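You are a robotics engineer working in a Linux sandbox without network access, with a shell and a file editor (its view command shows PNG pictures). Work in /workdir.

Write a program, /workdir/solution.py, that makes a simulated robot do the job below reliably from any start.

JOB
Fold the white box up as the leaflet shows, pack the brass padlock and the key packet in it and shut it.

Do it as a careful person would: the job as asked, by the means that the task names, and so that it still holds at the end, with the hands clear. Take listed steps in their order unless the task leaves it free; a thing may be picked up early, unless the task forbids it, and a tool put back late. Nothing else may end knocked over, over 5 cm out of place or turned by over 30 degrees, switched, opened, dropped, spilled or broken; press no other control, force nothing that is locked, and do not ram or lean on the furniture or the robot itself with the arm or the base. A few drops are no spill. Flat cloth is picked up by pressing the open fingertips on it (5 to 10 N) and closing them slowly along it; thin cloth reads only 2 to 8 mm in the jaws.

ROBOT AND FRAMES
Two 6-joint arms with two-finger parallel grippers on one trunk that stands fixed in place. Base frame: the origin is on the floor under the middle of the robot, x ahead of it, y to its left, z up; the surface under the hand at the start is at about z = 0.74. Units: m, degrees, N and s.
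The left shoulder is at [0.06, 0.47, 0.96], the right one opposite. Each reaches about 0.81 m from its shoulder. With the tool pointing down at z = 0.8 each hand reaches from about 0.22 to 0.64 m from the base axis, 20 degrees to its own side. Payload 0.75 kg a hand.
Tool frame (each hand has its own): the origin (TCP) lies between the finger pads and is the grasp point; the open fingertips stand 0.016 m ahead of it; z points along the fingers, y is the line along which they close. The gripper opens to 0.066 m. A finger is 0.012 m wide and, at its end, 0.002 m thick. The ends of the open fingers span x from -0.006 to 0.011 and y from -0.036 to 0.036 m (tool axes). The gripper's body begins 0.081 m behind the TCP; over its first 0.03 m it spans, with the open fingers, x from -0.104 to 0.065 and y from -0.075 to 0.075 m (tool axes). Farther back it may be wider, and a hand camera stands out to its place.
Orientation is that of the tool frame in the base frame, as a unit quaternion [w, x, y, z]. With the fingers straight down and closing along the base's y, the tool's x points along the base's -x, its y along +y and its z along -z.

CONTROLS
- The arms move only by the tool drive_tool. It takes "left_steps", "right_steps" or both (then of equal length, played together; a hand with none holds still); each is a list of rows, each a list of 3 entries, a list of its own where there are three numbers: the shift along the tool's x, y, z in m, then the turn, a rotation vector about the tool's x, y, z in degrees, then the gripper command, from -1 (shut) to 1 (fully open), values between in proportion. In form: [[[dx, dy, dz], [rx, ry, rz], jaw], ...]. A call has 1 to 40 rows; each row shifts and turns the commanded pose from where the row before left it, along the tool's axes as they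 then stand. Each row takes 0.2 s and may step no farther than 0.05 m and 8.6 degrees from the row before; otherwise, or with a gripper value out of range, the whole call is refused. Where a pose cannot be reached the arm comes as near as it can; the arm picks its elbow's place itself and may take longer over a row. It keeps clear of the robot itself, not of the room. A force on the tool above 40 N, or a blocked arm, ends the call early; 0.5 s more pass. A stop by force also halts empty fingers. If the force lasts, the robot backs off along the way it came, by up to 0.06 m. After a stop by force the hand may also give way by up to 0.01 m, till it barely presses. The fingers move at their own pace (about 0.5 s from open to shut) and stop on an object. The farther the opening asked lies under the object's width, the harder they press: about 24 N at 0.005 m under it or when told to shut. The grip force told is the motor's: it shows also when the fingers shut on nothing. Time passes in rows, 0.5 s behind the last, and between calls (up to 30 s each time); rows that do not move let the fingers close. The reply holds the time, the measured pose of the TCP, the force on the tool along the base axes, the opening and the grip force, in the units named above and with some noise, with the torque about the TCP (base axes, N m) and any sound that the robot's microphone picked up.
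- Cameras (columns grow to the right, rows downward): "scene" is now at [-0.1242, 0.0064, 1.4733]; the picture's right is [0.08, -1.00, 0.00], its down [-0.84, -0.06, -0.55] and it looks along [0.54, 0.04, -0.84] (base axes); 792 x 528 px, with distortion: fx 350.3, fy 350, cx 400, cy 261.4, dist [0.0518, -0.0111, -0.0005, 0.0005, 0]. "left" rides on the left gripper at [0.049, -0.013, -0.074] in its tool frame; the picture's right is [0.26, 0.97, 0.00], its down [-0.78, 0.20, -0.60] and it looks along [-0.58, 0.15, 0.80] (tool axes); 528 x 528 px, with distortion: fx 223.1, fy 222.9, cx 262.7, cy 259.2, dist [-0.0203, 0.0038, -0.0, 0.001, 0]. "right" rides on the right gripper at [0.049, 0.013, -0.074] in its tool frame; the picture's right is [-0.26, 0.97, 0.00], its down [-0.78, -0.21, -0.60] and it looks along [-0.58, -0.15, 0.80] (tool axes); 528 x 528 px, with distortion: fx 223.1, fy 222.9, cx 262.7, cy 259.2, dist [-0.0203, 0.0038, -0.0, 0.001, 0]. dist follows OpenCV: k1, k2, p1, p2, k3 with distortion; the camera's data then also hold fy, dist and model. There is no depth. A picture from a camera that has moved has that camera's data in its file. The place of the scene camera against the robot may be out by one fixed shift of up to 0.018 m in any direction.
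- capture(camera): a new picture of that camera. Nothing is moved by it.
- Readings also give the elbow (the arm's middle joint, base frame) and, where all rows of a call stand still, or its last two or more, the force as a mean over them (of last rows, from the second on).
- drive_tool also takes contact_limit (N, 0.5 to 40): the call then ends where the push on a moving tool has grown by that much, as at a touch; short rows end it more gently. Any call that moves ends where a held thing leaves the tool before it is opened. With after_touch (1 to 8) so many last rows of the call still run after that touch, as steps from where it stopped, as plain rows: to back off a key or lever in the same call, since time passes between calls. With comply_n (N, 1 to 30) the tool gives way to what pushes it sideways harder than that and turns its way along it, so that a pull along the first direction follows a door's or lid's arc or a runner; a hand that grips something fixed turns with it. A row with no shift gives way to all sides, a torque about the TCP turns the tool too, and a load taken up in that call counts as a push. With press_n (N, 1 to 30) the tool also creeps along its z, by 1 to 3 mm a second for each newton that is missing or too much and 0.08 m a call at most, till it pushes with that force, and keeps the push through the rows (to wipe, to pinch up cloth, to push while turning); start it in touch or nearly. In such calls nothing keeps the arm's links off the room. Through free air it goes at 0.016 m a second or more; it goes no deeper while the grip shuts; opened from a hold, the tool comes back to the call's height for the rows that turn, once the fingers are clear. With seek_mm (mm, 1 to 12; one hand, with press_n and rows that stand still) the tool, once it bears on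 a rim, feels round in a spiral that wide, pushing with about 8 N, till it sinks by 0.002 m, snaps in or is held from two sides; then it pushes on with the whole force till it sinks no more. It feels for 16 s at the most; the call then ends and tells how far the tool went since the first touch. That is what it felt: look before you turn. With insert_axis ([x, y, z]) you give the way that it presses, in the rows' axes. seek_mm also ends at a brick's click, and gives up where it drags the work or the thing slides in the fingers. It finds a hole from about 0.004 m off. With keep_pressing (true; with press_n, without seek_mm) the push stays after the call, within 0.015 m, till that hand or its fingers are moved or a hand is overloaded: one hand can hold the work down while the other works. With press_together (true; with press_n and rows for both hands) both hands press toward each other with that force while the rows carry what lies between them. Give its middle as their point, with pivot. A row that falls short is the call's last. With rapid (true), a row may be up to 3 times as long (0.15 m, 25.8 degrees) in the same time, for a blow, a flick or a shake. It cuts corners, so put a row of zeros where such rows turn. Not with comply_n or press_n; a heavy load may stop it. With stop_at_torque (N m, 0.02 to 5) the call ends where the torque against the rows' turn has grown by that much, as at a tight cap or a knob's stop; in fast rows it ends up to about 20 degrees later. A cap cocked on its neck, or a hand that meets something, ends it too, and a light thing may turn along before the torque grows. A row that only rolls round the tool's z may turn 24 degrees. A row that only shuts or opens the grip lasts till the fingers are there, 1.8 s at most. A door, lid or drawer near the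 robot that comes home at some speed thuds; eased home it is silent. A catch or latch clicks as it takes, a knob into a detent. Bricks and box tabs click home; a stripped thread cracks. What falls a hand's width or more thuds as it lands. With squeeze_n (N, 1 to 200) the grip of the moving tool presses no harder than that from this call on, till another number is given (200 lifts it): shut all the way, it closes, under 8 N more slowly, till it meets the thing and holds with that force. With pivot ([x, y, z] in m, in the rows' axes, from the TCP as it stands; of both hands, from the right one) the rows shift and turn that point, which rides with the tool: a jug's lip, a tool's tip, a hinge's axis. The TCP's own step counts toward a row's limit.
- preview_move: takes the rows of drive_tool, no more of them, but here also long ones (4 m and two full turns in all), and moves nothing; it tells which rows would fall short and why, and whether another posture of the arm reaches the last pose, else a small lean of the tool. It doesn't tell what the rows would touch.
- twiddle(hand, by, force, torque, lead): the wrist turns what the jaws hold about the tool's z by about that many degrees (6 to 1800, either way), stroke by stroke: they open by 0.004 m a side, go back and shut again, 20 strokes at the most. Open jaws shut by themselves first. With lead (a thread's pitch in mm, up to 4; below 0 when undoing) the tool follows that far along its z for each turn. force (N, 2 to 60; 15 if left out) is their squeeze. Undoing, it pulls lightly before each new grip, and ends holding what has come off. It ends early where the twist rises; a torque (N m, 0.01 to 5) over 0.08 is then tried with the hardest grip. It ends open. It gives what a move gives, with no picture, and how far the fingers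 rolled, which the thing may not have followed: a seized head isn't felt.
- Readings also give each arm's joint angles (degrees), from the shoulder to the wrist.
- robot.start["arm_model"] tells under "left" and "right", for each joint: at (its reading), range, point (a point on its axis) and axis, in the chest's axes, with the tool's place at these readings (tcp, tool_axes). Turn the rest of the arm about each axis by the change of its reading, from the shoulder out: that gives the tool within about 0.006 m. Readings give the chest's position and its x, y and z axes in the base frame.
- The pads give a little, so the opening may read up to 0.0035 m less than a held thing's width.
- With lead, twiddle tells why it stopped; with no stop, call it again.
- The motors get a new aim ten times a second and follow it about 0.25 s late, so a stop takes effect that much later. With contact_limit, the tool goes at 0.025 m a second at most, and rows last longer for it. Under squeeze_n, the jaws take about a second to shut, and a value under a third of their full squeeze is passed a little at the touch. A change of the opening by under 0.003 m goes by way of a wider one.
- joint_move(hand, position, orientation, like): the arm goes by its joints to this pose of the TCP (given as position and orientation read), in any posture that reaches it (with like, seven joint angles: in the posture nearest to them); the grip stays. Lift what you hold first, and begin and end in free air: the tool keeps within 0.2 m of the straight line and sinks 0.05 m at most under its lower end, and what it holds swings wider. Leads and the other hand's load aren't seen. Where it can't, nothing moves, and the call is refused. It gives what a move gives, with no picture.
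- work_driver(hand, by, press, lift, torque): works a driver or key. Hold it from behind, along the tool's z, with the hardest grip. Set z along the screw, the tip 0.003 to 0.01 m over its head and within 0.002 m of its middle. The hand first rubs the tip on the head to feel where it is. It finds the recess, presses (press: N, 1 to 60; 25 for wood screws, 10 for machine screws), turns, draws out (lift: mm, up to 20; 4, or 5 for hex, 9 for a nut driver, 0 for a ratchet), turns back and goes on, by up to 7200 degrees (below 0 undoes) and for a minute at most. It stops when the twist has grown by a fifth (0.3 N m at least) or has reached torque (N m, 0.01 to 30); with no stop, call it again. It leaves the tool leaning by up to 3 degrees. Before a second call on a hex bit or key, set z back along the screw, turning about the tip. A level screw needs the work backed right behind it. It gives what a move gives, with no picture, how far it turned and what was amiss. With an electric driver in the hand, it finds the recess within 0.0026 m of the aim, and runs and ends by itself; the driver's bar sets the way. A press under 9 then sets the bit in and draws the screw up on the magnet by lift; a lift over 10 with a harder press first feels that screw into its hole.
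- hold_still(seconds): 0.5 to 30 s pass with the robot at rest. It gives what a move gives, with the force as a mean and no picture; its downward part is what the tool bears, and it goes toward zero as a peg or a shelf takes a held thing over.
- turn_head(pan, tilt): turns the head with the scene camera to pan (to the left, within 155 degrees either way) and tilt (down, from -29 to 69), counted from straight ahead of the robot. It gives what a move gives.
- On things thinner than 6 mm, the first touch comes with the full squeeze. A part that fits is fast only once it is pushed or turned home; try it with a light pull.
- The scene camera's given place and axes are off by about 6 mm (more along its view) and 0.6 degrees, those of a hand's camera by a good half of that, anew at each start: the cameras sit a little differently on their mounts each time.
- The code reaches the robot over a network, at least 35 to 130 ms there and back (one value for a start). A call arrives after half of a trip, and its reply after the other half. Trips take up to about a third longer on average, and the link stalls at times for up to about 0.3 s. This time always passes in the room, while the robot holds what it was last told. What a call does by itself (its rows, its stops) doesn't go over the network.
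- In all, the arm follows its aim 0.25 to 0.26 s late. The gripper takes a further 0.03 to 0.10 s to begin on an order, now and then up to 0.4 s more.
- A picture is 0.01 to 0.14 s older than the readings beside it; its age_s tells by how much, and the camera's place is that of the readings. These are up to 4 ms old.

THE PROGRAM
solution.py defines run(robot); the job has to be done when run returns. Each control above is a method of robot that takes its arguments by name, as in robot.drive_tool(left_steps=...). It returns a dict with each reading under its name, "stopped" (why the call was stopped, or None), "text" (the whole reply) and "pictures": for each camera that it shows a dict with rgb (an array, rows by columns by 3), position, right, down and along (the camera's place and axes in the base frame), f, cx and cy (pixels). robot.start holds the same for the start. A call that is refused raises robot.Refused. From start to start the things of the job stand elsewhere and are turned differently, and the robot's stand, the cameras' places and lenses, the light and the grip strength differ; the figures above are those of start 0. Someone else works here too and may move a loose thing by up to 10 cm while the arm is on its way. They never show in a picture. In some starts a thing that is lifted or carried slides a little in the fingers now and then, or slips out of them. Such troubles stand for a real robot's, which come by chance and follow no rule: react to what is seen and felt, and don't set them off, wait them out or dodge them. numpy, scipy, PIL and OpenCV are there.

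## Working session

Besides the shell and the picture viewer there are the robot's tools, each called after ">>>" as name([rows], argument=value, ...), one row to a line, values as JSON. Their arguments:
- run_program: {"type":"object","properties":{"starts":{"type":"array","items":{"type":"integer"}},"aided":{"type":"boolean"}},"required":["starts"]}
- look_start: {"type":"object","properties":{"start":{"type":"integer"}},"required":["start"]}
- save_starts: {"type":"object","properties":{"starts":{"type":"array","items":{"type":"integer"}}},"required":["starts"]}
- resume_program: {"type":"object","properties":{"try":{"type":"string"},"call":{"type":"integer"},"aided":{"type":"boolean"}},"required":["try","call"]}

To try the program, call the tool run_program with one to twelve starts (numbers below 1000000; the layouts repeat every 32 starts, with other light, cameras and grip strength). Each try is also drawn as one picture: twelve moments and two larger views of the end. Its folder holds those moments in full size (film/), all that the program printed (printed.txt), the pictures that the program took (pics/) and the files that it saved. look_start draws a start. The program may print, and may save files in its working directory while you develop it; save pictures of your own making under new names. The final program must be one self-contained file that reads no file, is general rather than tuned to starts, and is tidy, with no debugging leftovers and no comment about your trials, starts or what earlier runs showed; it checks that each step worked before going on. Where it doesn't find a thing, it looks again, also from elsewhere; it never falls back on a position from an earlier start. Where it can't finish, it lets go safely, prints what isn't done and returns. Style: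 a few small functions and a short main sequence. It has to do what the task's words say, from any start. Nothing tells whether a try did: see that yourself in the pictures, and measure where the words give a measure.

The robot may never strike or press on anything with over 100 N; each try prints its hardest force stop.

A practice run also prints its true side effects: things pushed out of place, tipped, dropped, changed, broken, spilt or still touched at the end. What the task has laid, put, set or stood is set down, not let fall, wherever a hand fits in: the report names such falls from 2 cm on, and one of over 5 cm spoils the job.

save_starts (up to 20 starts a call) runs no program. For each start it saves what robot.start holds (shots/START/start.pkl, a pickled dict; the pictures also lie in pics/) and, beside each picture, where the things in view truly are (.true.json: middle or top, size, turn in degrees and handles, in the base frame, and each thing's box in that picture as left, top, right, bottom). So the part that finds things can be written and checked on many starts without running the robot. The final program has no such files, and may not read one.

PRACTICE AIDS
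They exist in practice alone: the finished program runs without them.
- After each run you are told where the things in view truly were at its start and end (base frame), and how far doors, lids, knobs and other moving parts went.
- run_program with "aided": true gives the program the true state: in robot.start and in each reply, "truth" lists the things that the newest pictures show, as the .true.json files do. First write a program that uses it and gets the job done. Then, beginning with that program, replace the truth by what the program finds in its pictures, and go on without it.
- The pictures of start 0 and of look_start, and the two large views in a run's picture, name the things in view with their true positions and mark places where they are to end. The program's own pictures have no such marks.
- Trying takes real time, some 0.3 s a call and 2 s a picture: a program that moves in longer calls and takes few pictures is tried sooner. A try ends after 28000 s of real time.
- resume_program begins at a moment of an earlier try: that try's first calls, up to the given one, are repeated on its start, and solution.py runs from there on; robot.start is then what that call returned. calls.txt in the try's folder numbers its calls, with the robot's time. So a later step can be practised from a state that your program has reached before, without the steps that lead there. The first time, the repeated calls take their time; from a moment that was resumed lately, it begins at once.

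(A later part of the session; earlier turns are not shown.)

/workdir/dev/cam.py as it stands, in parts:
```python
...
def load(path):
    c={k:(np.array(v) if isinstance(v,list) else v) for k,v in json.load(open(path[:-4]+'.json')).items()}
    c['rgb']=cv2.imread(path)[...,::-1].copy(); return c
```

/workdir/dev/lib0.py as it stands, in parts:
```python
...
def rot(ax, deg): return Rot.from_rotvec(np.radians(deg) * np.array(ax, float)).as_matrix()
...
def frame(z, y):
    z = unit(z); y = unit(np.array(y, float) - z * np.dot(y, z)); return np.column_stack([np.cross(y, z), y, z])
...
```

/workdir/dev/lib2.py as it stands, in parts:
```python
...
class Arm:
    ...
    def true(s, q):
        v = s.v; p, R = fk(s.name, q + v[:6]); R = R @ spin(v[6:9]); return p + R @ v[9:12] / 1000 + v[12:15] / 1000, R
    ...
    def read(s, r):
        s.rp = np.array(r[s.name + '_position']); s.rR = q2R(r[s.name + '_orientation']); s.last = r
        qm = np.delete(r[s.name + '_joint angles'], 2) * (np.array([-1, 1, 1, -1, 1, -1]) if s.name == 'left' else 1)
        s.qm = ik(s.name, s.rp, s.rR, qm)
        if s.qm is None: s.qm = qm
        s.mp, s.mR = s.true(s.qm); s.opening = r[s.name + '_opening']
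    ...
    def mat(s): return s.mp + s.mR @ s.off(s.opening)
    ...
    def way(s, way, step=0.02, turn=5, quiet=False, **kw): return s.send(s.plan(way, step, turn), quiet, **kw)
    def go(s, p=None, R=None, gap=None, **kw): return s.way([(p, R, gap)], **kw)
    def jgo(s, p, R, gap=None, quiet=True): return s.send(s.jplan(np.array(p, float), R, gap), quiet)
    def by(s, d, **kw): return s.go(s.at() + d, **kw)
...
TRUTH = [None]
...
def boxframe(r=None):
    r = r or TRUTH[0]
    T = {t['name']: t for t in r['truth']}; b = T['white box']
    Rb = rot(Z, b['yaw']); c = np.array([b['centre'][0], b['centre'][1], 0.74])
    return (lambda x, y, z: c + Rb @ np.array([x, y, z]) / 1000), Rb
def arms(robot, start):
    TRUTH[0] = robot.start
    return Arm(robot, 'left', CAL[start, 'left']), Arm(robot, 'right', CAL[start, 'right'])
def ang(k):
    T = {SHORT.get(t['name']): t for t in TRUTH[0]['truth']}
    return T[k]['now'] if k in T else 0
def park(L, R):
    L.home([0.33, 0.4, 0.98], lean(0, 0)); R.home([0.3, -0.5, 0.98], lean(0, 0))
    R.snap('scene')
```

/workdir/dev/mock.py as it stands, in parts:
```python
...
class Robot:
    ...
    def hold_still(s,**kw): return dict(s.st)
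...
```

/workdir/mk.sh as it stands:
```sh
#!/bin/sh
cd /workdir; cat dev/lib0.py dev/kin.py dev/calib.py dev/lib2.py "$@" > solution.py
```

```bash
cd /workdir; cat dev/lib0.py dev/kin.py dev/calib.py dev/lib2.py dev/e7.py
```

```text
import numpy as np, cv2, pickle
from scipy.spatial.transform import Rotation as Rot
np.set_printoptions(suppress=True, linewidth=200)
DOWN = np.diag([-1., 1., -1.])
def q2R(q): return Rot.from_quat([q[1], q[2], q[3], q[0]]).as_matrix()
def rot(ax, deg): return Rot.from_rotvec(np.radians(deg) * np.array(ax, float)).as_matrix()
def unit(v): v = np.array(v, float); return v / np.linalg.norm(v)
def frame(z, y):
    z = unit(z); y = unit(np.array(y, float) - z * np.dot(y, z)); return np.column_stack([np.cross(y, z), y, z])
def lean(az, tilt, roll=0):
    """fingers point down, leaning by tilt toward azimuth az; roll about the fingers"""
    return rot([0, 0, 1], az) @ rot([0, 1, 0], -tilt) @ DOWN @ rot([0, 0, 1], roll)
SHORT = {'white box ' + k: v for k, v in {'right side': 'R', 'left side': 'L', 'right front ear': 'rf', 'left front ear': 'lf', 'right back ear': 'rb', 'left back ear': 'lb', 'front wall': 'F', 'wall top': 'T', 'inner wall': 'I', 'back wall': 'B', 'lid': 'lid', 'right lid wing': 'rw', 'left lid wing': 'lw', 'lid flap': 'flap'}.items()}
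def tru(r):
    T = {t['name']: t for t in r.get('truth', [])}
    s = ''
    if 'white box' in T:
        b = T['white box']; s = 'box %s %s t%s ' % (b['centre'], b['yaw'], b['tilt'])
    return s + ' '.join('%s=%.1f' % (v, T[k]['now']) for k, v in SHORT.items() if k in T and abs(T[k]['now']) > 0.35)
LOG = []
class Arm:
    def __init__(s, robot, name):
        s.robot, s.name = robot, name
        s.p = np.array(robot.start[name + '_position']); s.R = q2R(robot.start[name + '_orientation']); s.jaw = 1 if robot.start[name + '_opening'] > 0.06 else -1
    def rows(s, p, R, step=0.03, turn=7):
        p = np.array(p, float)
        rv = Rot.from_matrix(s.R.T @ R).as_rotvec()
        n = int(max(1, np.ceil(np.linalg.norm(p - s.p) / step), np.ceil(np.degrees(np.linalg.norm(rv)) / turn)))
        rows = []
        Rc = s.R.copy()
        for i in range(n):
            rows.append([(Rc.T @ (p - s.p) / n).tolist(), np.degrees(rv / n).tolist(), s.jaw])
            Rc = Rc @ Rot.from_rotvec(rv / n).as_matrix()
        s.p, s.R = p, R
        return rows
    def go(s, p=None, R=None, jaw=None, step=0.03, quiet=False, **kw):
        if jaw is not None: s.jaw = jaw
        rows = s.rows(s.p if p is None else p, s.R if R is None else R, step)
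        for i in range(0, len(rows), 40):
            r = s.robot.drive_tool(**{s.name + '_steps': rows[i:i + 40]}, **kw)
        s.m = np.array(r[s.name + '_position']); s.Rm = q2R(r[s.name + '_orientation'])
        extra = [l for l in r['text'].split('\n') if not l.startswith(('t:', 'left_', 'right_', 'chest', 'head pan', 'left joints', 'right joints'))]
        if not quiet or extra:
            print(s.name[0], (s.p * 1000).round().astype(int), 'err', ((s.m - s.p) * 1000).round(1), np.degrees(Rot.from_matrix(s.Rm @ s.R.T).as_rotvec()).round(1), r[s.name + '_contact_force'], tru(r), *extra)
        s.last = r
        return r
    def snap(s, cam=None):
        r = s.robot.capture(camera=cam or s.name)
        LOG.append(dict(cam=cam or s.name, pic=r['pictures'][cam or s.name], state={k: v for k, v in s.last.items() if k != 'pictures'}, truth=r.get('truth')))
        return r
def dump(): pickle.dump(LOG, open('log.pkl', 'wb'))
SHOULDER = {'left': np.array([0.06, 0.47, 0.96]), 'right': np.array([0.06, -0.47, 0.96])}
UPPER, BEND, FORE, HAND = 0.3059, 11.15, 0.3, 0.2
X, Y, Z = np.eye(3)
FLIP = np.array([[0., 0, 1], [0, 1, 0], [-1, 0, 0]])
def fk(name, q):
    """q: azimuth, shoulder, elbow, forearm roll, wrist pitch, wrist roll, all right-handed"""
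    A = rot(Z, q[0])
    elbow = SHOULDER[name] + A @ rot(Y, q[1] + BEND) @ Z * UPPER
    F = A @ rot(Y, q[1] + q[2] - 90)
    R = F @ rot(X, q[3]) @ rot(Y, q[4]) @ rot(X, q[5]) @ FLIP
    return elbow + F[:, 0] * FORE + R[:, 2] * HAND, R
def ik(name, p, R, near=None):
    w = p - R[:, 2] * HAND - SHOULDER[name]
    d = np.linalg.norm(w)
    if d > UPPER + FORE - 1e-4: return None
    az = np.degrees(np.arctan2(w[1], w[0]))
    up = np.degrees(np.arctan2(w[2], np.hypot(w[0], w[1])))
    a = np.degrees(np.arccos((UPPER ** 2 + d * d - FORE ** 2) / (2 * UPPER * d)))
    b = np.degrees(np.arccos((FORE ** 2 + d * d - UPPER ** 2) / (2 * FORE * d)))
    q1 = 90 - up - a - BEND
    M = (rot(Z, az) @ rot(Y, b - up)).T @ R @ FLIP.T
    best = None
    for s in (1, -1):
        q = np.array([az, q1, b - up + 90 - q1, np.degrees(np.arctan2(s * M[1, 0], -s * M[2, 0])), s * np.degrees(np.arccos(np.clip(M[0, 0], -1, 1))), np.degrees(np.arctan2(s * M[0, 1], s * M[0, 2]))])
        if near is None: return q
        if best is None or np.abs(q - near).sum() < np.abs(best - near).sum(): best = q
    return best
CAL={(1, 'right'): [-1.217, -0.36, 0.136, 4.171, -1.234, 0.696, 0.025, -0.503, 0.696, -0.078, 0.079, -0.396, -4.247, -3.9, -1.274], (1, 'left'): [0.708, 0.071, 0.209, -2.061, 2.185, -1.392, -0.196, 0.138, -1.392, -0.326, -0.122, 0.427, 7.474, 0.942, 1.815], (23, 'right'): [-0.786, -0.497, 0.307, 3.245, -2.949, 1.822, 0.086, -0.11, 1.822, -0.143, 0.14, 0.179, -8.451, -4.278, -0.625], (23, 'left'): [-0.69, -0.328, 0.475, 1.194, -2.766, -1.416, -0.134, -0.212, -1.416, -0.509, 0.158, 0.052, -5.945, 1.186, 1.095], (27, 'right'): [0.865, 0.045, -0.027, -2.334, -1.004, 0.362, 0.053, -0.096, 0.362, -0.071, 0.158, 0.283, -2.46, -0.013, -0.909], (27, 'left'): [0.584, -0.128, -0.213, -2.409, 2.965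, 0.852, -0.372, -0.291, 0.853, -0.66, 0.117, 0.495, 9.49, 1.977, -0.25]}
PLAY = np.array([0.12, 0.7, 0.38, 0.35, 0.4, 0.4])
def rvec(A, B): return Rot.from_matrix(A.T @ B).as_rotvec(degrees=True)
def spin(v): return Rot.from_rotvec(v, degrees=True).as_matrix()
def extra_of(r): return [l for l in r['text'].split('\n') if not l.startswith(('t:', 'left_', 'right_', 'chest', 'head pan', 'left joints', 'right joints', 'stops so far'))]
class Arm:
    """true poses; `tip` = (x, side, z): the point that is steered, side times half the gap along y"""
    def __init__(s, robot, name, v):
        s.robot, s.name, s.v = robot, name, np.array(v)
        s.tip = np.array([0.004, 0, 0.0163]); s.side = 0
        s.gap = min(0.066, robot.start[name + '_opening'])
        s.read(robot.start); s.sync()
    def true(s, q):
        v = s.v; p, R = fk(s.name, q + v[:6]); R = R @ spin(v[6:9]); return p + R @ v[9:12] / 1000 + v[12:15] / 1000, R
    def joints(s, p, R, near):
        v = s.v; q = ik(s.name, p - R @ v[9:12] / 1000 - v[12:15] / 1000, R @ spin(v[6:9]).T, near)
        return None if q is None else q - v[:6]
    def read(s, r):
        s.rp = np.array(r[s.name + '_position']); s.rR = q2R(r[s.name + '_orientation']); s.last = r
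        qm = np.delete(r[s.name + '_joint angles'], 2) * (np.array([-1, 1, 1, -1, 1, -1]) if s.name == 'left' else 1)
        s.qm = ik(s.name, s.rp, s.rR, qm)
        if s.qm is None: s.qm = qm
        s.mp, s.mR = s.true(s.qm); s.opening = r[s.name + '_opening']
    def sync(s):
        s.cp, s.cR = s.rp.copy(), s.rR.copy(); s.q = s.qm.copy(); s.p, s.R = s.mp.copy(), s.mR.copy(); s.lead = np.zeros(6)
    def off(s, gap=None): return s.tip + Y * s.side * (s.gap if gap is None else gap) / 2
    def at(s): return s.p + s.R @ s.off()
    def mat(s): return s.mp + s.mR @ s.off(s.opening)
    def row(s, q):
        dq = q - s.q; s.q = q
        s.lead = np.clip(s.lead + 8 * np.clip(dq, -1, 1), -PLAY, PLAY)
        cp, cR = fk(s.name, q + s.lead)
        row = [(s.cR.T @ (cp - s.cp)).tolist(), rvec(s.cR, cR).tolist(), float(np.clip(s.gap / 0.033 - 1, -1, 1))]
        s.cp, s.cR = cp, cR
        return row
    def plan(s, way, step=0.02, turn=5):
        rows = []
        for w in way:
            t1 = np.array(w[0], float) if w[0] is not None else s.at(); R1 = w[1] if len(w) > 1 and w[1] is not None else s.R
            g0 = s.gap; g1 = w[2] if len(w) > 2 and w[2] is not None else g0
            t0, R0 = s.at(), s.R; rv = rvec(R0, R1)
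            n = int(max(1, np.ceil(np.linalg.norm(t1 - t0) / step - 1e-6), np.ceil(np.linalg.norm(rv) / turn - 1e-6)))
            for i in range(1, n + 1):
                s.gap = g0 + (g1 - g0) * i / n
                s.R = R0 @ spin(rv * i / n); s.p = t0 + (t1 - t0) * i / n - s.R @ s.off()
                q = s.joints(s.p, s.R, s.q)
                assert q is not None, ('unreachable', s.name, s.p)
                rows.append(s.row(q))
        return rows
    def jplan(s, p, R, gap=None):
        if gap is not None: s.gap = gap
        q0 = s.q; q1 = s.joints(p - R @ s.off(), R, None if q0 is None else q0 * [1, 1, 1, 0, 0, 0] + [0, 0, 0, 0, 60, 0])
        assert q1 is not None, ('unreachable', s.name, p)
        n = 1
        while True:
            P = [fk(s.name, q0 + (q1 - q0) * t) for t in np.linspace(0, 1, n + 1)]
            if all(np.linalg.norm(a[0] - b[0]) < 0.035 and np.linalg.norm(rvec(a[1], b[1])) < 6.5 for a, b in zip(P, P[1:])): break
            n += 1
        rows = [s.row(q0 + (q1 - q0) * t) for t in np.linspace(0, 1, n + 1)[1:]]
        s.p, s.R = s.true(s.q)
        return rows
    def home(s, p, R):
        q = ik(s.name, np.array(p, float), R)
        like = np.insert(q * (np.array([-1, 1, 1, -1, 1, -1]) if s.name == 'left' else 1), 2, 0)
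        r = s.robot.joint_move(hand=s.name, position=list(p), orientation=np.roll(Rot.from_matrix(R).as_quat(), 1).tolist(), like=like.tolist())
        s.read(r); s.cp, s.cR = np.array(p, float), R; s.q = s.qm.copy(); s.lead = q - s.qm; s.p, s.R = s.true(s.q)
        print('home', s.name, s.lead.round(2), *extra_of(r))
    def send(s, rows, quiet=False, **kw): return drive({s: rows}, quiet, **kw)
    def way(s, way, step=0.02, turn=5, quiet=False, **kw): return s.send(s.plan(way, step, turn), quiet, **kw)
    def go(s, p=None, R=None, gap=None, **kw): return s.way([(p, R, gap)], **kw)
    def jgo(s, p, R, gap=None, quiet=True): return s.send(s.jplan(np.array(p, float), R, gap), quiet)
    def by(s, d, **kw): return s.go(s.at() + d, **kw)
    def snap(s, cam=None):
        r = s.robot.capture(camera=cam or s.name)
        LOG.append(dict(cam=cam or s.name, pic=r['pictures'][cam or s.name], state={k: v for k, v in s.last.items() if k != 'pictures'}, truth=r.get('truth')))
        TRUTH[0] = r
        return r
TRUTH = [None]
def drive(plans, quiet=False, **kw):
    n = max(map(len, plans.values()))
    for a, rows in plans.items(): rows += [[[0, 0, 0], [0, 0, 0], rows[-1][2]]] * (n - len(rows))
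    for i in range(0, n, 40):
        r = a.robot.drive_tool(**{a.name + '_steps': rows[i:i + 40] for a, rows in plans.items()}, **kw)
        extra = extra_of(r)
        if r['stopped'] or any('out of reach' in l for l in extra): break
    TRUTH[0] = r
    line = ''
    for a in plans:
        a.read(r)
        LOG.append(dict(arm=a.name, q=a.q.copy(), lead=a.lead.copy(), qm=a.qm.copy(), state={k: v for k, v in r.items() if k != 'pictures'}, stop=bool(extra)))
        line += '%s %s err %s F%s g%.1f ' % (a.name[0], (a.at() * 1000).round().astype(int), ((a.mat() - a.at()) * 1000).round(1), np.round(r[a.name + '_contact_force']).astype(int), a.opening * 1000)
        if r['stopped'] or any('out of reach' in l and a.name in l for l in extra): a.sync()
    if not quiet or extra: print(line + tru(r), *extra)
    return r
def boxframe(r=None):
    r = r or TRUTH[0]
    T = {t['name']: t for t in r['truth']}; b = T['white box']
    Rb = rot(Z, b['yaw']); c = np.array([b['centre'][0], b['centre'][1], 0.74])
    return (lambda x, y, z: c + Rb @ np.array([x, y, z]) / 1000), Rb
def arms(robot, start):
    TRUTH[0] = robot.start
    return Arm(robot, 'left', CAL[start, 'left']), Arm(robot, 'right', CAL[start, 'right'])
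def ang(k):
    T = {SHORT.get(t['name']): t for t in TRUTH[0]['truth']}
    return T[k]['now'] if k in T else 0
def park(L, R):
    L.home([0.33, 0.4, 0.98], lean(0, 0)); R.home([0.3, -0.5, 0.98], lean(0, 0))
    R.snap('scene')
def run(robot):
    L, R = arms(robot, 23)
    park(L, R)
    for sq in (8, 12, 5):
        B, Rb = boxframe()
        out = Rb[:, 1]; ax = np.cross(out, Z)
        R.side = 1; R.tip = np.array([0.004, 0, 0.0163])
        R0 = frame(-Z, -out)
        T = lambda a: rot(ax, a) @ R0
        tilt = lambda: np.degrees(np.arcsin(-R.mR[2, 1]))
        def show(a): print('sq %d cmd %.1f tilt %.1f Az %.1f gap %.1f grip %.1f Fz %d flap %.1f' % (sq, a, tilt(), R.mat()[2] * 1000, R.opening * 1000, R.last['right_finger_force'], R.last['right_contact_force'][2], ang('flap')), 'Ay %.1f' % ((R.mat() - B(0, 0, 0)) @ out * 1000))
        a = 0
        R.jgo(B(0, 241, 40), T(a), 0.066)
        R.go(B(0, 241, 8), step=0.01)
        R.go(B(0, 241, -4.5), step=0.004, quiet=True); show(a)
        for i in range(3):
            if abs(tilt() + 2.3) < 0.25: break
            a -= tilt() + 2.3; R.go(None, T(a), quiet=True); show(a)
        R.gap = 0.0605
        R.send([r[:2] + [0] for r in R.plan([(B(0, 241, -4.5),)] * 6)], squeeze_n=sq, quiet=True); show(a)
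        for d in (2, 2, 2, 3, 3, 4, 5, 5, 5):
            a += d
            R.send([r[:2] + [0] for r in R.plan([(None, T(a))], turn=1)], quiet=True); show(a)
            if R.opening < 0.045: break
        R.go(None, None, 0.066, squeeze_n=200, quiet=True)
        R.by([0, 0, 0.05])
        if ang('flap') > 5: break
    dump()
```

```bash
cd /workdir; ls pics start0 start0/pics shots/1 shots/1/pics runs/026_start23 runs/026_start23/*/ | head -90; cat dev/vis0.py dev/cam.py dev/mock.py; cat tmp/cal3.py
```

```text
pics:

runs/026_start23:
calls.txt
film
film.png
log.pkl
pics
printed.txt
solution.py

runs/026_start23/film/:
00_0s.png
01_4s.png
02_4s.png
03_10s.png
04_10s.png
05_16s.png
06_16s.png
07_22s.png
08_22s.png
09_28s.png
10_28s.png
11_29s.png

runs/026_start23/pics/:
000_left.json
000_left.png
000_right.json
000_right.png
000_scene.json
000_scene.png
003_scene.json
003_scene.png

shots/1:
pics
start.pkl

shots/1/pics:
000_left.json
000_left.png
000_left.true.json
000_right.json
000_right.png
000_right.true.json
000_scene.json
000_scene.png
000_scene.true.json

start0:
pics

start0/pics:
000_left.json
000_left.png
000_right.json
000_right.png
000_scene.json
000_scene.png
from scipy.optimize import least_squares
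from scipy.ndimage import map_coordinates, gaussian_filter
def lens(c, V):
    x, y = V[..., 0] / V[..., 2], V[..., 1] / V[..., 2]; k1, k2, p1, p2, k3 = c['dist']; r = x * x + y * y; f = 1 + k1 * r + k2 * r * r + k3 * r ** 3
    return np.stack([c['f'] * (x * f + 2 * p1 * x * y + p2 * (r + 2 * x * x)) + c['cx'], c['fy'] * (y * f + p1 * (r + 2 * y * y) + 2 * p2 * x * y) + c['cy']], -1)
def at(im, q): return map_coordinates(im, [q[..., 1], q[..., 0]], order=1, mode='nearest')
def rv2R(v): return Rot.from_rotvec(v).as_matrix()
MOUNT = {n: (np.array([0.0485, s * 0.013, -0.074]), np.array([[-s * 0.2562, 0.9666, 0], [-0.7759, -s * 0.2055, -0.5964], [-0.5763, -s * 0.153, 0.8027]]).T) for n, s in (('left', -1), ('right', 1))}
def finger_edges(gap):
    P, T = [], []
    for s in (1, -1):
        A, B = np.array([-1.2, gap * 500, 16.1]), np.array([8.9, gap * 500 + 0.2, 16.5])
        for a, b, n in ((A + 25 * np.array([-.352, .093, -1]), A, 12), (A, B, 8), (B, B + 20 * np.array([.215, .379, -1]), 12)):
            t = np.linspace(.15, .85, n)[:, None]; P.append((a + (b - a) * t) * [1, s, 1]); T.append(np.tile((b - a) * [s, 1, s], (n, 1)))
    return np.vstack(P) / 1000, np.vstack(T) / 1e6
def find_mount(name, pics, gap):
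    p0, Rc = MOUNT[name]; P, T = finger_edges(gap); x = np.zeros(3); c = pics[0]
    lin = gaussian_filter(np.mean([c['rgb'].astype(float).mean(2) for c in pics], 0), 0.7)
    for rg in (22, 16, 12, 8, 5, 3, 3):
        uv = lens(c, (P - p0 - x) @ Rc); t = lens(c, (P + T - p0 - x) @ Rc) - uv; n = np.c_[-t[:, 1], t[:, 0]]; n /= np.linalg.norm(n, axis=1)[:, None]
        if at(lin, uv + 22 * n).mean() < at(lin, uv - 22 * n).mean(): n = -n
        s = np.arange(-rg, rg + .1, 0.25); q = uv[:, None] + s[None, :, None] * n[:, None]
        gr = (at(lin, q + 0.5 * n[:, None]) - at(lin, q - 0.5 * n[:, None])); e = q[np.arange(len(q)), gr.argmax(1)]; ok = gr.max(1) > 6
        r = least_squares(lambda x: np.r_[((lens(c, (P - p0 - x) @ Rc) - e) * n).sum(1) * ok, x / 0.01], x, loss='cauchy', f_scale=max(.5, rg / 5)); x = r.x
    return p0 + x, np.median(abs(r.fun))
OUTLINE = [[(0, -182.6), (28, -182.6)], [(32, -185.7), (63, -185.7)], [(67, -182.6), (82.5, -182.6)], [(82.5, -182.6), (84.6, -131.5)],
 [(89.5, -127.8), (128, -127.8), (137.6, -107.5), (137.6, -70)], [(139.5, -68), (139.5, 68)], [(137.6, 70), (137.6, 107.5), (128, 127.8), (89.5, 127.8)],
 [(90, 132.5), (99, 138), (108, 148), (117, 161.5), (126.6, 180), (126.6, 232.7), (84, 249.6)], [(77, 259), (65.5, 301.6), (0, 301.6)], [(65, -67), (31, -67)], [(31, -63), (65, -63)]]
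def outline(step=4):
    P, N = [], []
    for ch in OUTLINE:
        for a, b in zip(ch, ch[1:]):
            a, b = np.array(a, float), np.array(b, float); L = np.linalg.norm(b - a); d = (b - a) / L; n = np.array([d[1], -d[0]])
            if a[1] in (-67, -63): n = -n if False else n
            for t in np.linspace(2, L - 2, max(2, int(L / step))):
                for s in (1, -1): P.append(np.r_[(a + d * t) * [s, 1], 3]); N.append(np.r_[n * [s, 1], 0])
    return np.array(P) / 1000, np.array(N)
def flat_edges(c, pos, Rc, W, NW, rg):
    if 'lin' not in c:
        c['lin'] = gaussian_filter(c['rgb'][..., 2].astype(float), 0.7); mx = c['rgb'].max(2)
        c['dark'] = cv2.dilate(cv2.morphologyEx((mx < 0.38 * np.percentile(mx, 90)).astype(np.uint8), cv2.MORPH_OPEN, np.ones((7, 7))), np.ones((9, 9))).astype(float)
    pr = lambda P: lens(c, (P - pos) @ Rc)
    uv = pr(W); t = pr(W + np.cross(NW, Z) * 1e-4) - uv; n = np.c_[t[:, 1], -t[:, 0]]; n *= np.sign(((pr(W + NW * 1e-4) - uv) * n).sum(1))[:, None]; n /= np.linalg.norm(n, axis=1)[:, None] + 1e-12
    s = np.arange(-rg, rg + .1, 0.25); q = uv[:, None] + s[None, :, None] * n[:, None]
    gr = at(c['lin'], q - 0.5 * n[:, None]) - at(c['lin'], q + 0.5 * n[:, None]); k = gr.argmax(1); e = q[np.arange(len(q)), k]
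    V = (W - pos) @ Rc
    ok = (gr.max(1) > 10) & (at(c['dark'], e) == 0) & (uv > 4).all(1) & (uv[:, 0] < c['rgb'].shape[1] - 5) & (uv[:, 1] < c['rgb'].shape[0] - 5) & (V[:, 2] > 0.03) & (np.hypot(V[:, 0], V[:, 1]) < 1.7 * V[:, 2]) & (k > 0) & (k < len(s) - 1)
    return ok, e, n
import pickle, numpy as np, cv2, json
def proj(c,P):
    d=P-c['position']; X=np.stack([d@c['right'],d@c['down'],d@c['along']],-1)
    x,y=X[...,0]/X[...,2],X[...,1]/X[...,2]; k1,k2,p1,p2,k3=c['dist']; r=x*x+y*y; f=1+k1*r+k2*r*r+k3*r**3
    return np.stack([c['f']*(x*f+2*p1*x*y+p2*(r+2*x*x))+c['cx'],c['fy']*(y*f+p1*(r+2*y*y)+2*p2*x*y)+c['cy']],-1)
def load(path):
    c={k:(np.array(v) if isinstance(v,list) else v) for k,v in json.load(open(path[:-4]+'.json')).items()}
    c['rgb']=cv2.imread(path)[...,::-1].copy(); return c
import sys, pickle, json, os, copy
import numpy as np
S=int(sys.argv[1]); G={}
exec(open('/workdir/solution.py').read(),G)
from scipy.spatial.transform import Rotation as Rot
class Robot:
    class Refused(Exception): pass
    def __init__(s):
        s.start=pickle.load(open(f'/workdir/shots/{S}/start.pkl','rb')); s.start['truth']=json.load(open(f'/workdir/shots/{S}/pics/000_scene.true.json'))['things']
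        s.st={k:v for k,v in s.start.items() if k!='pictures'}; s.st['text']=''; s.q={}; s.n=0; s.lo={}; s.hi={}
        s.P={n:(np.array(s.st[n+'_position']),G['q2R'](s.st[n+'_orientation'])) for n in('left','right')}
    def drive_tool(s,**kw):
        for n in('left','right'):
            p,R=s.P[n]
            for d,w,j in kw.get(n+'_steps',[]):
                assert np.linalg.norm(d)<=0.05 and np.linalg.norm(w)<=8.6 and abs(j)<=1,(d,w,j)
                p=p+R@d; R=R@Rot.from_rotvec(w,degrees=True).as_matrix(); s.n+=1
                q=s.q[n]=G['ik'](n,p,R,s.q.get(n)); s.st[n+'_opening']=(j+1)*0.033
                s.lo[n]=np.minimum(s.lo.get(n,q),q); s.hi[n]=np.maximum(s.hi.get(n,q),q)
                s.st[n+'_joint angles']=np.insert(q*(np.array([-1,1,1,-1,1,-1]) if n=='left' else 1),2,0).tolist()
            s.P[n]=p,R; s.st[n+'_position']=p.tolist(); s.st[n+'_orientation']=np.roll(Rot.from_matrix(R).as_quat(),1).tolist()
        return dict(s.st)
    def joint_move(s,hand,position,orientation,like=None):
        s.P[hand]=np.array(position),G['q2R'](orientation); s.q[hand]=G['ik'](hand,*s.P[hand])
        return s.drive_tool(**{hand+'_steps':[[[0,0,0],[0,0,0],s.st[hand+'_opening']/0.0331-1]]})
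    def capture(s,camera): return dict(s.st,pictures={camera:s.start['pictures'][camera]})
    def hold_still(s,**kw): return dict(s.st)
    def turn_head(s,**kw): return dict(s.st)
os.chdir('/workdir/tmp'); r=Robot()
import io,contextlib
with contextlib.redirect_stdout(io.StringIO()) if len(sys.argv)<3 else contextlib.nullcontext(): G['run'](r)
print('ok rows',r.n); [print(n,r.lo[n].round(),r.hi[n].round()) for n in r.lo]
for f in ('lib0','kin','vis0'): exec(open(f'dev/{f}.py').read())
out=pickle.load(open('tmp/cal.pkl','rb'))
def model(name,q,v):
    p,R=fk(name,q+v[:6]); R=R@rv2R(np.radians(v[6:9])); return p+R@v[9:12]/1000+v[12:15]/1000,R
CAL={}
for (s,name),rows in out.items():
    rows=[r for r in rows if r['n']>120 and r['med']>0.1]
    for r in rows: r['qq']=ik(name,r['pm'],r['Rm'],r['q'])
    def fun(v):
        o=[]
        for r in rows:
            p,R=model(name,r['qq'],v); o+=[(p-r['p'])*1000,Rot.from_matrix(R@r['R'].T).as_rotvec()*200]
        return np.r_[np.concatenate(o),v*0.1]
    f=least_squares(fun,np.zeros(15),loss='soft_l1'); print(s,name,len(rows),f.x.round(1),np.sqrt((f.fun[:-15].reshape(-1,6)**2).mean(0)).round(2))
    key=tuple(pickle.load(open(f'shots/{s}/start.pkl','rb'))['head pan, tilt'])
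    CAL[s,name]=f.x.round(3).tolist()
open('dev/calib.py','w').write('CAL='+repr(CAL)+'\n')
```

View /workdir/start0/pics/000_scene.png

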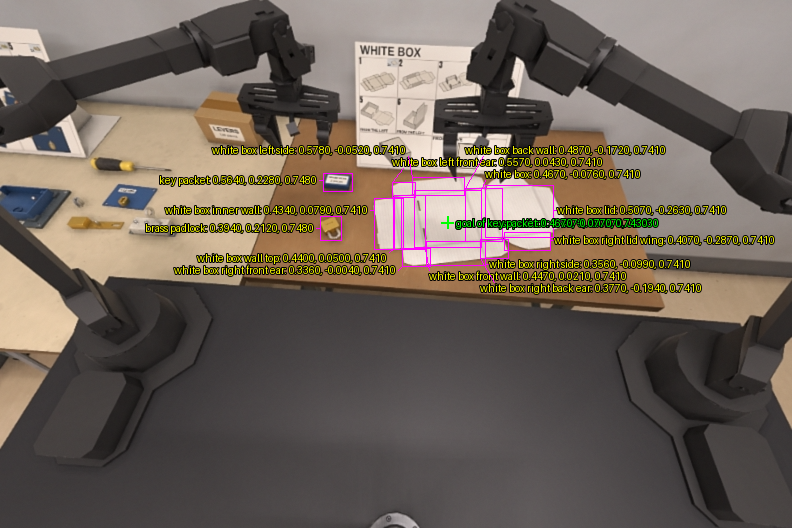

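```bash
cd /workdir; python3 -c "
import json
d=json.load(open('shots/1/pics/000_scene.true.json'))
print([k for k in d])
for t in d['things']: print({k:v for k,v in t.items()})
"; cat runs/026_start23/printed.txt; cat tmp/cal.py; cat dev/tips.py dev/mont.py
```

```text
['time_s', 'things']
{'name': 'white box', 'centre': [0.422, -0.065, 0.741], 'size': [0.173, 0.143, 0.003], 'yaw': 173.0, 'tilt': 0, 'foot_top_z': [0.74, 0.743], 'box': [352, 267, 404, 317]}
{'name': 'brass padlock', 'centre': [0.492, 0.198, 0.748], 'size': [0.04, 0.064, 0.017], 'yaw': 16.0, 'tilt': 0, 'foot_top_z': [0.74, 0.757], 'box': [276, 273, 299, 289]}
{'name': 'white box inside', 'top': [0.422, -0.066, 0.743], 'size': [0.146, 0.106], 'yaw': 173.0}
{'name': 'key packet', 'centre': [0.41, 0.216, 0.748], 'size': [0.07, 0.044, 0.017], 'yaw': 3.0, 'tilt': 0, 'foot_top_z': [0.74, 0.757], 'box': [267, 293, 286, 320]}
{'name': 'white box right side', 'centre': [0.31, -0.051, 0.741], 'moves': 'turns', 'axis': [0.12, 0.99, 0.0], 'pivot': [0.337, -0.054, 0.741], 'now': -0.0, 'shut_open': [90.0, 0.0], 'box': [352, 314, 405, 334]}
{'name': 'white box inner wall', 'centre': [0.441, 0.092, 0.741], 'handles': [[0.444, 0.11, 0.741]], 'moves': 'turns', 'axis': [0.99, -0.12, 0.0], 'pivot': [0.438, 0.066, 0.741], 'now': -0.0, 'shut_open': [90.0, 0.0], 'box': [311, 270, 335, 317]}
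{'name': 'white box right back ear', 'centre': [0.298, -0.148, 0.741], 'handles': [[0.3, -0.171, 0.741]], 'moves': 'turns', 'axis': [-0.99, 0.12, 0.0], 'pivot': [0.301, -0.118, 0.741], 'now': 0.0, 'shut_open': [90.0, 0.0], 'box': [403, 314, 426, 331]}
{'name': 'white box right front ear', 'centre': [0.322, 0.046, 0.741], 'handles': [[0.329, 0.068, 0.741]], 'moves': 'turns', 'axis': [0.99, -0.12, 0.0], 'pivot': [0.318, 0.017, 0.741], 'now': -0.0, 'shut_open': [90.0, 0.0], 'box': [329, 318, 353, 335]}
{'name': 'white box back wall', 'centre': [0.41, -0.162, 0.741], 'moves': 'turns', 'axis': [-0.99, 0.12, 0.0], 'pivot': [0.414, -0.136, 0.741], 'now': -0.0, 'shut_open': [90.0, 0.0], 'box': [401, 266, 424, 314]}
{'name': 'white box wall top', 'centre': [0.438, 0.063, 0.741], 'moves': 'turns', 'axis': [0.99, -0.12, 0.0], 'pivot': [0.437, 0.059, 0.741], 'now': -0.0, 'shut_open': [90.0, 0.0], 'box': [330, 270, 337, 317]}
{'name': 'white box front wall', 'centre': [0.434, 0.033, 0.741], 'moves': 'turns', 'axis': [0.99, -0.12, 0.0], 'pivot': [0.431, 0.006, 0.741], 'now': -0.0, 'shut_open': [90.0, 0.0], 'box': [332, 268, 355, 319]}
{'name': 'white box right lid wing', 'centre': [0.298, -0.245, 0.741], 'handles': [[0.279, -0.256, 0.741]], 'moves': 'turns', 'axis': [0.12, 0.99, 0.0], 'pivot': [0.318, -0.245, 0.741], 'now': 0.0, 'shut_open': [90.0, 0.0], 'box': [425, 311, 468, 326]}
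{'name': 'white box left side', 'centre': [0.535, -0.078, 0.741], 'moves': 'turns', 'axis': [-0.12, -0.99, 0.0], 'pivot': [0.508, -0.075, 0.741], 'now': -0.0, 'shut_open': [90.0, 0.0], 'box': [356, 254, 400, 269]}
{'name': 'white box lid', 'centre': [0.399, -0.254, 0.741], 'moves': 'turns', 'axis': [-0.99, 0.12, 0.0], 'pivot': [0.407, -0.188, 0.741], 'now': 0.0, 'shut_open': [90.0, 0.0], 'box': [417, 265, 471, 313]}
{'name': 'white box left back ear', 'centre': [0.523, -0.175, 0.741], 'handles': [[0.51, -0.196, 0.741]], 'moves': 'turns', 'axis': [-0.99, 0.12, 0.0], 'pivot': [0.527, -0.146, 0.741], 'now': 0.0, 'shut_open': [90.0, 0.0], 'box': [398, 254, 418, 266]}
{'name': 'white box left front ear', 'centre': [0.546, 0.019, 0.741], 'handles': [[0.539, 0.042, 0.741]], 'moves': 'turns', 'axis': [0.99, -0.12, 0.0], 'pivot': [0.544, -0.011, 0.741], 'now': -0.0, 'shut_open': [90.0, 0.0], 'box': [337, 257, 356, 269]}
home left [ 0.18 -1.1   0.19 -0.01 -0.4   0.19]
home right [-0.12 -0.86  0.06  0.13 -0.23 -0.27]
r [ 453 -288  748] err [-4.1 -1.8 -4.7] F[-2 -2 13] g66.0 box [0.424, -0.049, 0.741] -173.0 t0 
sq 8 cmd 0.0 tilt 0.2 Az 743.0 gap 65.1 grip 0.0 Fz 32 flap 0.2 Ay 241.7
sq 8 cmd -2.5 tilt -2.4 Az 743.3 gap 65.8 grip 0.0 Fz 29 flap 0.2 Ay 241.2
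sq 8 cmd -2.5 tilt -2.5 Az 743.2 gap 59.9 grip 6.6 Fz 30 flap 0.2 Ay 247.0
sq 8 cmd -0.5 tilt -0.7 Az 743.2 gap 59.3 grip 6.6 Fz 27 flap 2.7 Ay 247.2
sq 8 cmd 1.5 tilt 1.6 Az 742.9 gap 59.2 grip 6.2 Fz 27 flap 5.8 Ay 247.1
sq 8 cmd 3.5 tilt 3.6 Az 743.1 gap 59.5 grip 6.2 Fz 26 flap 8.4 Ay 247.2
sq 8 cmd 6.5 tilt 6.7 Az 742.9 gap 59.1 grip 6.3 Fz 27 flap 12.7 Ay 247.0
sq 8 cmd 9.5 tilt 9.5 Az 743.0 gap 59.2 grip 6.5 Fz 27 flap 16.2 Ay 246.7
sq 8 cmd 13.5 tilt 13.7 Az 743.2 gap 58.3 grip 6.2 Fz 27 flap 22.0 Ay 246.9
sq 8 cmd 18.5 tilt 18.8 Az 743.2 gap 57.8 grip 6.8 Fz 26 flap 28.8 Ay 246.9
sq 8 cmd 23.5 tilt 24.2 Az 743.4 gap 56.6 grip 6.9 Fz 25 flap 35.9 Ay 246.9
sq 8 cmd 28.5 tilt 29.3 Az 743.3 gap 55.6 grip 6.4 Fz 24 flap 42.6 Ay 246.9
r [ 453 -288  786] err [ -5.7  -5.2 -10.4] F[ 0  0 -6] g65.4 box [0.428, -0.052, 0.742] -173.0 t0 flap=16.3
for f in ('lib0','kin','vis0'): exec(open(f'dev/{f}.py').read())
import sys; sys.path.insert(0,'tmp'); from fit import boxpose
P,N=outline(); out={}
for s in (1,23,27):
    log=pickle.load(open(f'runs/013_start{s}/log.pkl','rb')); o,Rb=boxpose(log[0]['truth']); o[2]=0.74
    W=o+P@Rb.T; NW=N@Rb.T
    for name in ('right','left'):
        es=[e for e in log if e['cam']==name]
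        m,q=find_mount(name,[e['pic'] for e in es],0.066); print(s,name,((m-MOUNT[name][0])*1000).round(1),round(q,2),[((find_mount(name,[e['pic']],0.066)[0]-m)*1000).round(1).tolist() for e in es[:3]])
        rows=[]
        for e in es:
            c=e['pic']; pos=c['position'].copy(); Rc=np.array([c['right'],c['down'],c['along']]).T
            Rt=Rc@MOUNT[name][1].T; pt=pos-Rt@MOUNT[name][0]   # tool as the camera data tell it
            st=e['state']; pm=np.array(st[name+'_position']); Rm=q2R(st[name+'_orientation'])
            pos=pt+Rt@m; x=np.zeros(6)
            for rg in (25,18,12,8,5,3,3):
                ok,ed,n=flat_edges(c,pos+x[:3],rv2R(x[3:])@Rc,W,NW,rg)
                r=least_squares(lambda x: np.r_[((lens(c,(W[ok]-pos-x[:3])@rv2R(x[3:])@Rc)-ed[ok])*n[ok]).sum(1),x[:3]/0.02,x[3:]/0.1],x,loss='cauchy',f_scale=max(.5,rg/5)); x=r.x
            R2=rv2R(x[3:])@Rt; p2=pos+x[:3]-R2@m
            qm=np.delete(st[name+'_joint angles'],2)*(np.array([-1,1,1,-1,1,-1]) if name=='left' else 1)
            rows.append(dict(q=qm,p=p2,R=R2,pm=pm,Rm=Rm,pt=pt,Rt=Rt,lead=e['lead'],n=(abs(r.fun)<1).sum(),med=np.median(abs(r.fun)),cov=np.linalg.inv(r.jac.T@r.jac)))
        out[s,name]=rows
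pickle.dump(out,open('tmp/cal.pkl','wb'))
for r in out[1,'right']:
    print(r['n'],round(r['med'],2),r['q'],(ik('right',r['p'],r['R'],r['q'])-r['q']).round(1),np.sign(r['lead']).astype(int),((r['p']-r['pm'])*1000).round(1),((r['pt']-r['pm'])*1000).round(1),((fk('right',r['q'])[0]-r['pm'])*1000).round(1))
import sys, cv2, numpy as np, glob
# tips.py run [x0 x1 y0 y1 scale cols]: crops round the fingertips, upright
run=glob.glob(f'runs/{int(sys.argv[1]):03d}_*')[0]
x0,x1,y0,y1,sc,cols=map(int,sys.argv[2:8]); cam=sys.argv[8] if len(sys.argv)>8 else 'right'
fs=sorted(glob.glob(run+f'/pics/*{cam}.png'))[1:]
if len(sys.argv)>9: fs=fs[int(sys.argv[9]):int(sys.argv[10])]
ims=[]
for f in fs:
    im=cv2.rotate(cv2.imread(f),cv2.ROTATE_180)[y0:y1,x0:x1]; im=cv2.resize(im,None,fx=sc,fy=sc,interpolation=cv2.INTER_CUBIC)
    cv2.putText(im,f.split('/')[-1][:-4],(3,15),0,0.5,(0,255,255),1); ims.append(im)
while len(ims)%cols: ims.append(ims[0]*0)
cv2.imwrite('tmp/a.png',np.vstack([np.hstack(ims[i:i+cols]) for i in range(0,len(ims),cols)]))
import sys, cv2, numpy as np, glob
# usage: mont.py run cols scale n1 n2 ...   (hand pictures are turned upright)
run=glob.glob(f'runs/{int(sys.argv[1]):03d}_*')[0]; cols=int(sys.argv[2]); sc=float(sys.argv[3])
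fs=sorted(glob.glob(run+'/pics/*.png'),key=lambda f:(int(f.split('/')[-1].split('_')[0]),f))
sel=sys.argv[4:]
if sel and sel[0]=='last': fs=fs[-int(sel[1]):]
elif sel and sel[0]=='from': fs=[f for f in fs if int(f.split('/')[-1].split('_')[0])>=int(sel[1])][:int(sel[2]) if len(sel)>2 else 99]
elif sel: fs=[f for f in fs if int(f.split('/')[-1].split('_')[0]) in map(int,sel)]
ims=[]
for f in fs:
    im=cv2.imread(f)
    if 'scene' in f: im=cv2.resize(im[110:374,264:528],(528,528),interpolation=cv2.INTER_CUBIC)
    else: im=cv2.rotate(im,cv2.ROTATE_180)
    im=cv2.resize(im,None,fx=sc,fy=sc,interpolation=cv2.INTER_AREA if sc<1 else cv2.INTER_CUBIC)
    cv2.putText(im,f.split('/')[-1][:-4],(3,15),0,0.5,(0,255,255),1); ims.append(im)
while len(ims)%cols: ims.append(ims[0]*0)
cv2.imwrite('tmp/a.png',np.vstack([np.hstack(ims[i:i+cols]) for i in range(0,len(ims),cols)]))
```

View /workdir/runs/026_start23/film.png

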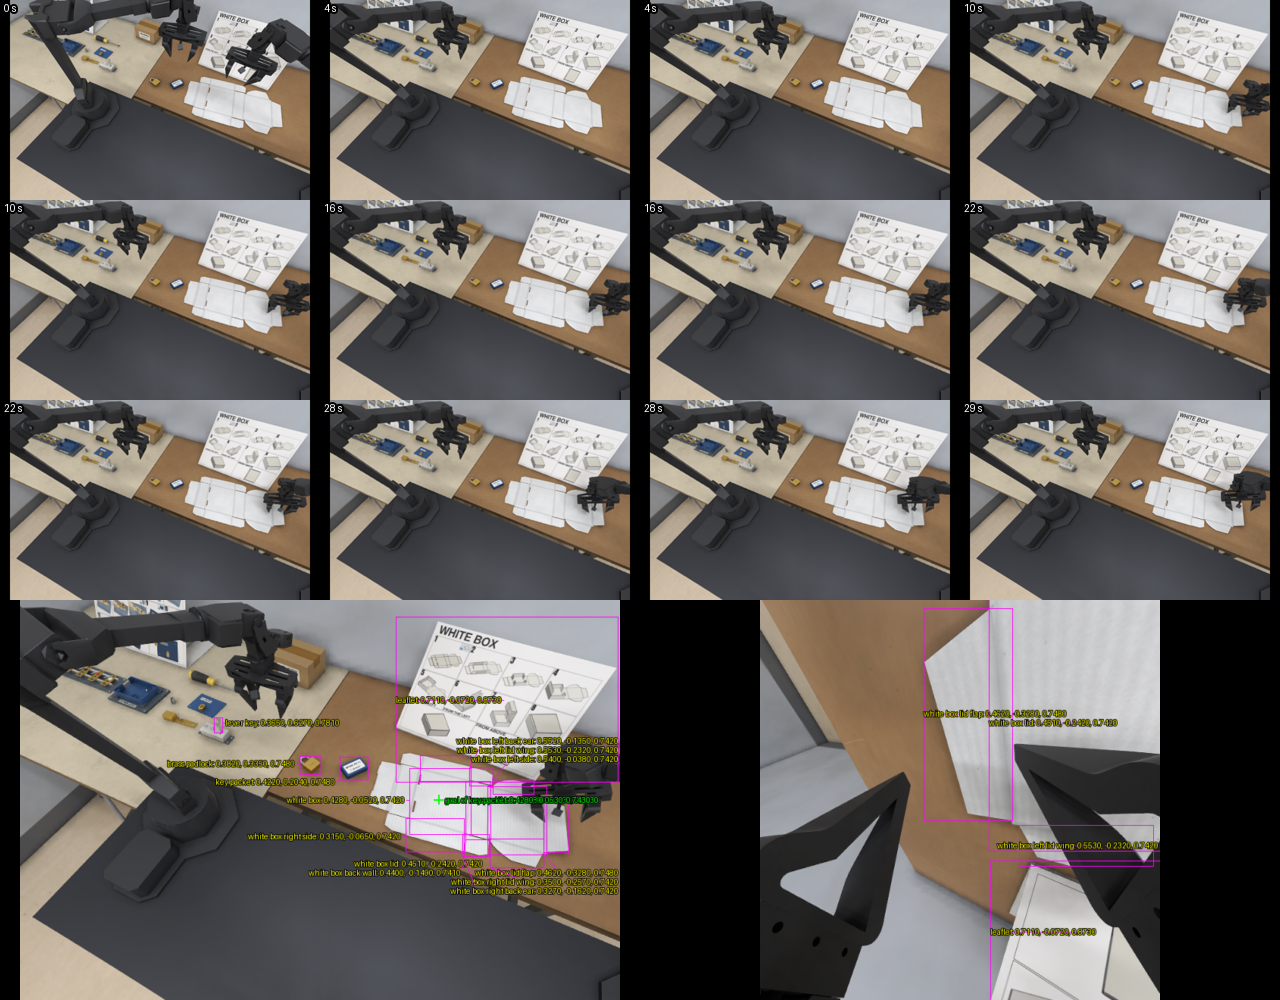

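```bash
cd /workdir; sed -i 's/s.tip = np.array(\[0.004, 0, 0.0163\]); s.side = 0$/s.tip = np.array([0.004, 0, 0.0163]); s.side = 0; s.bite = 0/; s/float(np.clip(s.gap \/ 0.033 - 1, -1, 1))/float(np.clip((s.gap - s.bite) \/ 0.033 - 1, -1, 1))/' dev/lib2.py; grep -n bite dev/lib2.py
cat > dev/e11.py <<'EOF'
def run(robot):
    L, R = arms(robot, 23)
    park(L, R)
    B, Rb = boxframe()
    out = Rb[:, 1]; ax = np.cross(out, Z)
    R.side = 1; R.tip = np.array([0.004, 0, 0.0163])
    R0 = frame(-Z, -out)
    T = lambda a: rot(ax, a) @ R0
    tilt = lambda: np.degrees(np.arcsin(-R.mR[2, 1]))
    def show(t=''): print(t, 't%.0f tilt %.1f Az %.1f gap %.1f grip %.1f Fz %d flap %.1f' % (R.last['t'], tilt(), R.mat()[2] * 1000, R.opening * 1000, R.last['right_finger_force'], R.last['right_contact_force'][2], ang('flap')), 'Ay %.1f' % ((R.mat() - boxframe()[0](0, 0, 0)) @ out * 1000))
    def wait(t):
        TRUTH[0] = r = robot.hold_still(seconds=t); R.read(r); show('wait')
    A = B(0, 243, -3.5)
    R.jgo(B(0, 243, 40), T(-2.5), 0.066)
    R.go(B(0, 243, 8), step=0.01, quiet=True)
    R.go(A, step=0.004, quiet=True); show()
    for rnd in range(4):
        g = (0.0441 * np.cos(np.radians(ang('flap'))) + 0.0145)
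        R.gap = g; R.bite = 0.012
        R.way([(A,)] * 6, squeeze_n=8, quiet=True); show('pinch')
        for a in (8, 18, 28, 36):
            R.gap = R.opening + 0.001
            R.go(A, T(a), turn=2, quiet=True); show()
        if rnd == 1: wait(20)
        R.bite = 0
        R.go(A, None, 0.066, quiet=True); show('open')
        R.go(A, T(-2.5), quiet=True); show('back')
        wait(10)
    R.by([0, 0, 0.06])
EOF
./mk.sh dev/e11.py; python3 dev/mock.py 23
```

```text
9:        s.tip = np.array([0.004, 0, 0.0163]); s.side = 0; s.bite = 0
32:        row = [(s.cR.T @ (cp - s.cp)).tolist(), rvec(s.cR, cR).tolist(), float(np.clip((s.gap - s.bite) / 0.033 - 1, -1, 1))]
ok rows 163
left [-15. -13. 119.   0.  73. -15.] [-15. -13. 119.   0.  73. -15.]
right [ -7. -20.  80. -36.  47.  -7.] [ 39.  51. 126.   1.  76.  43.]
```

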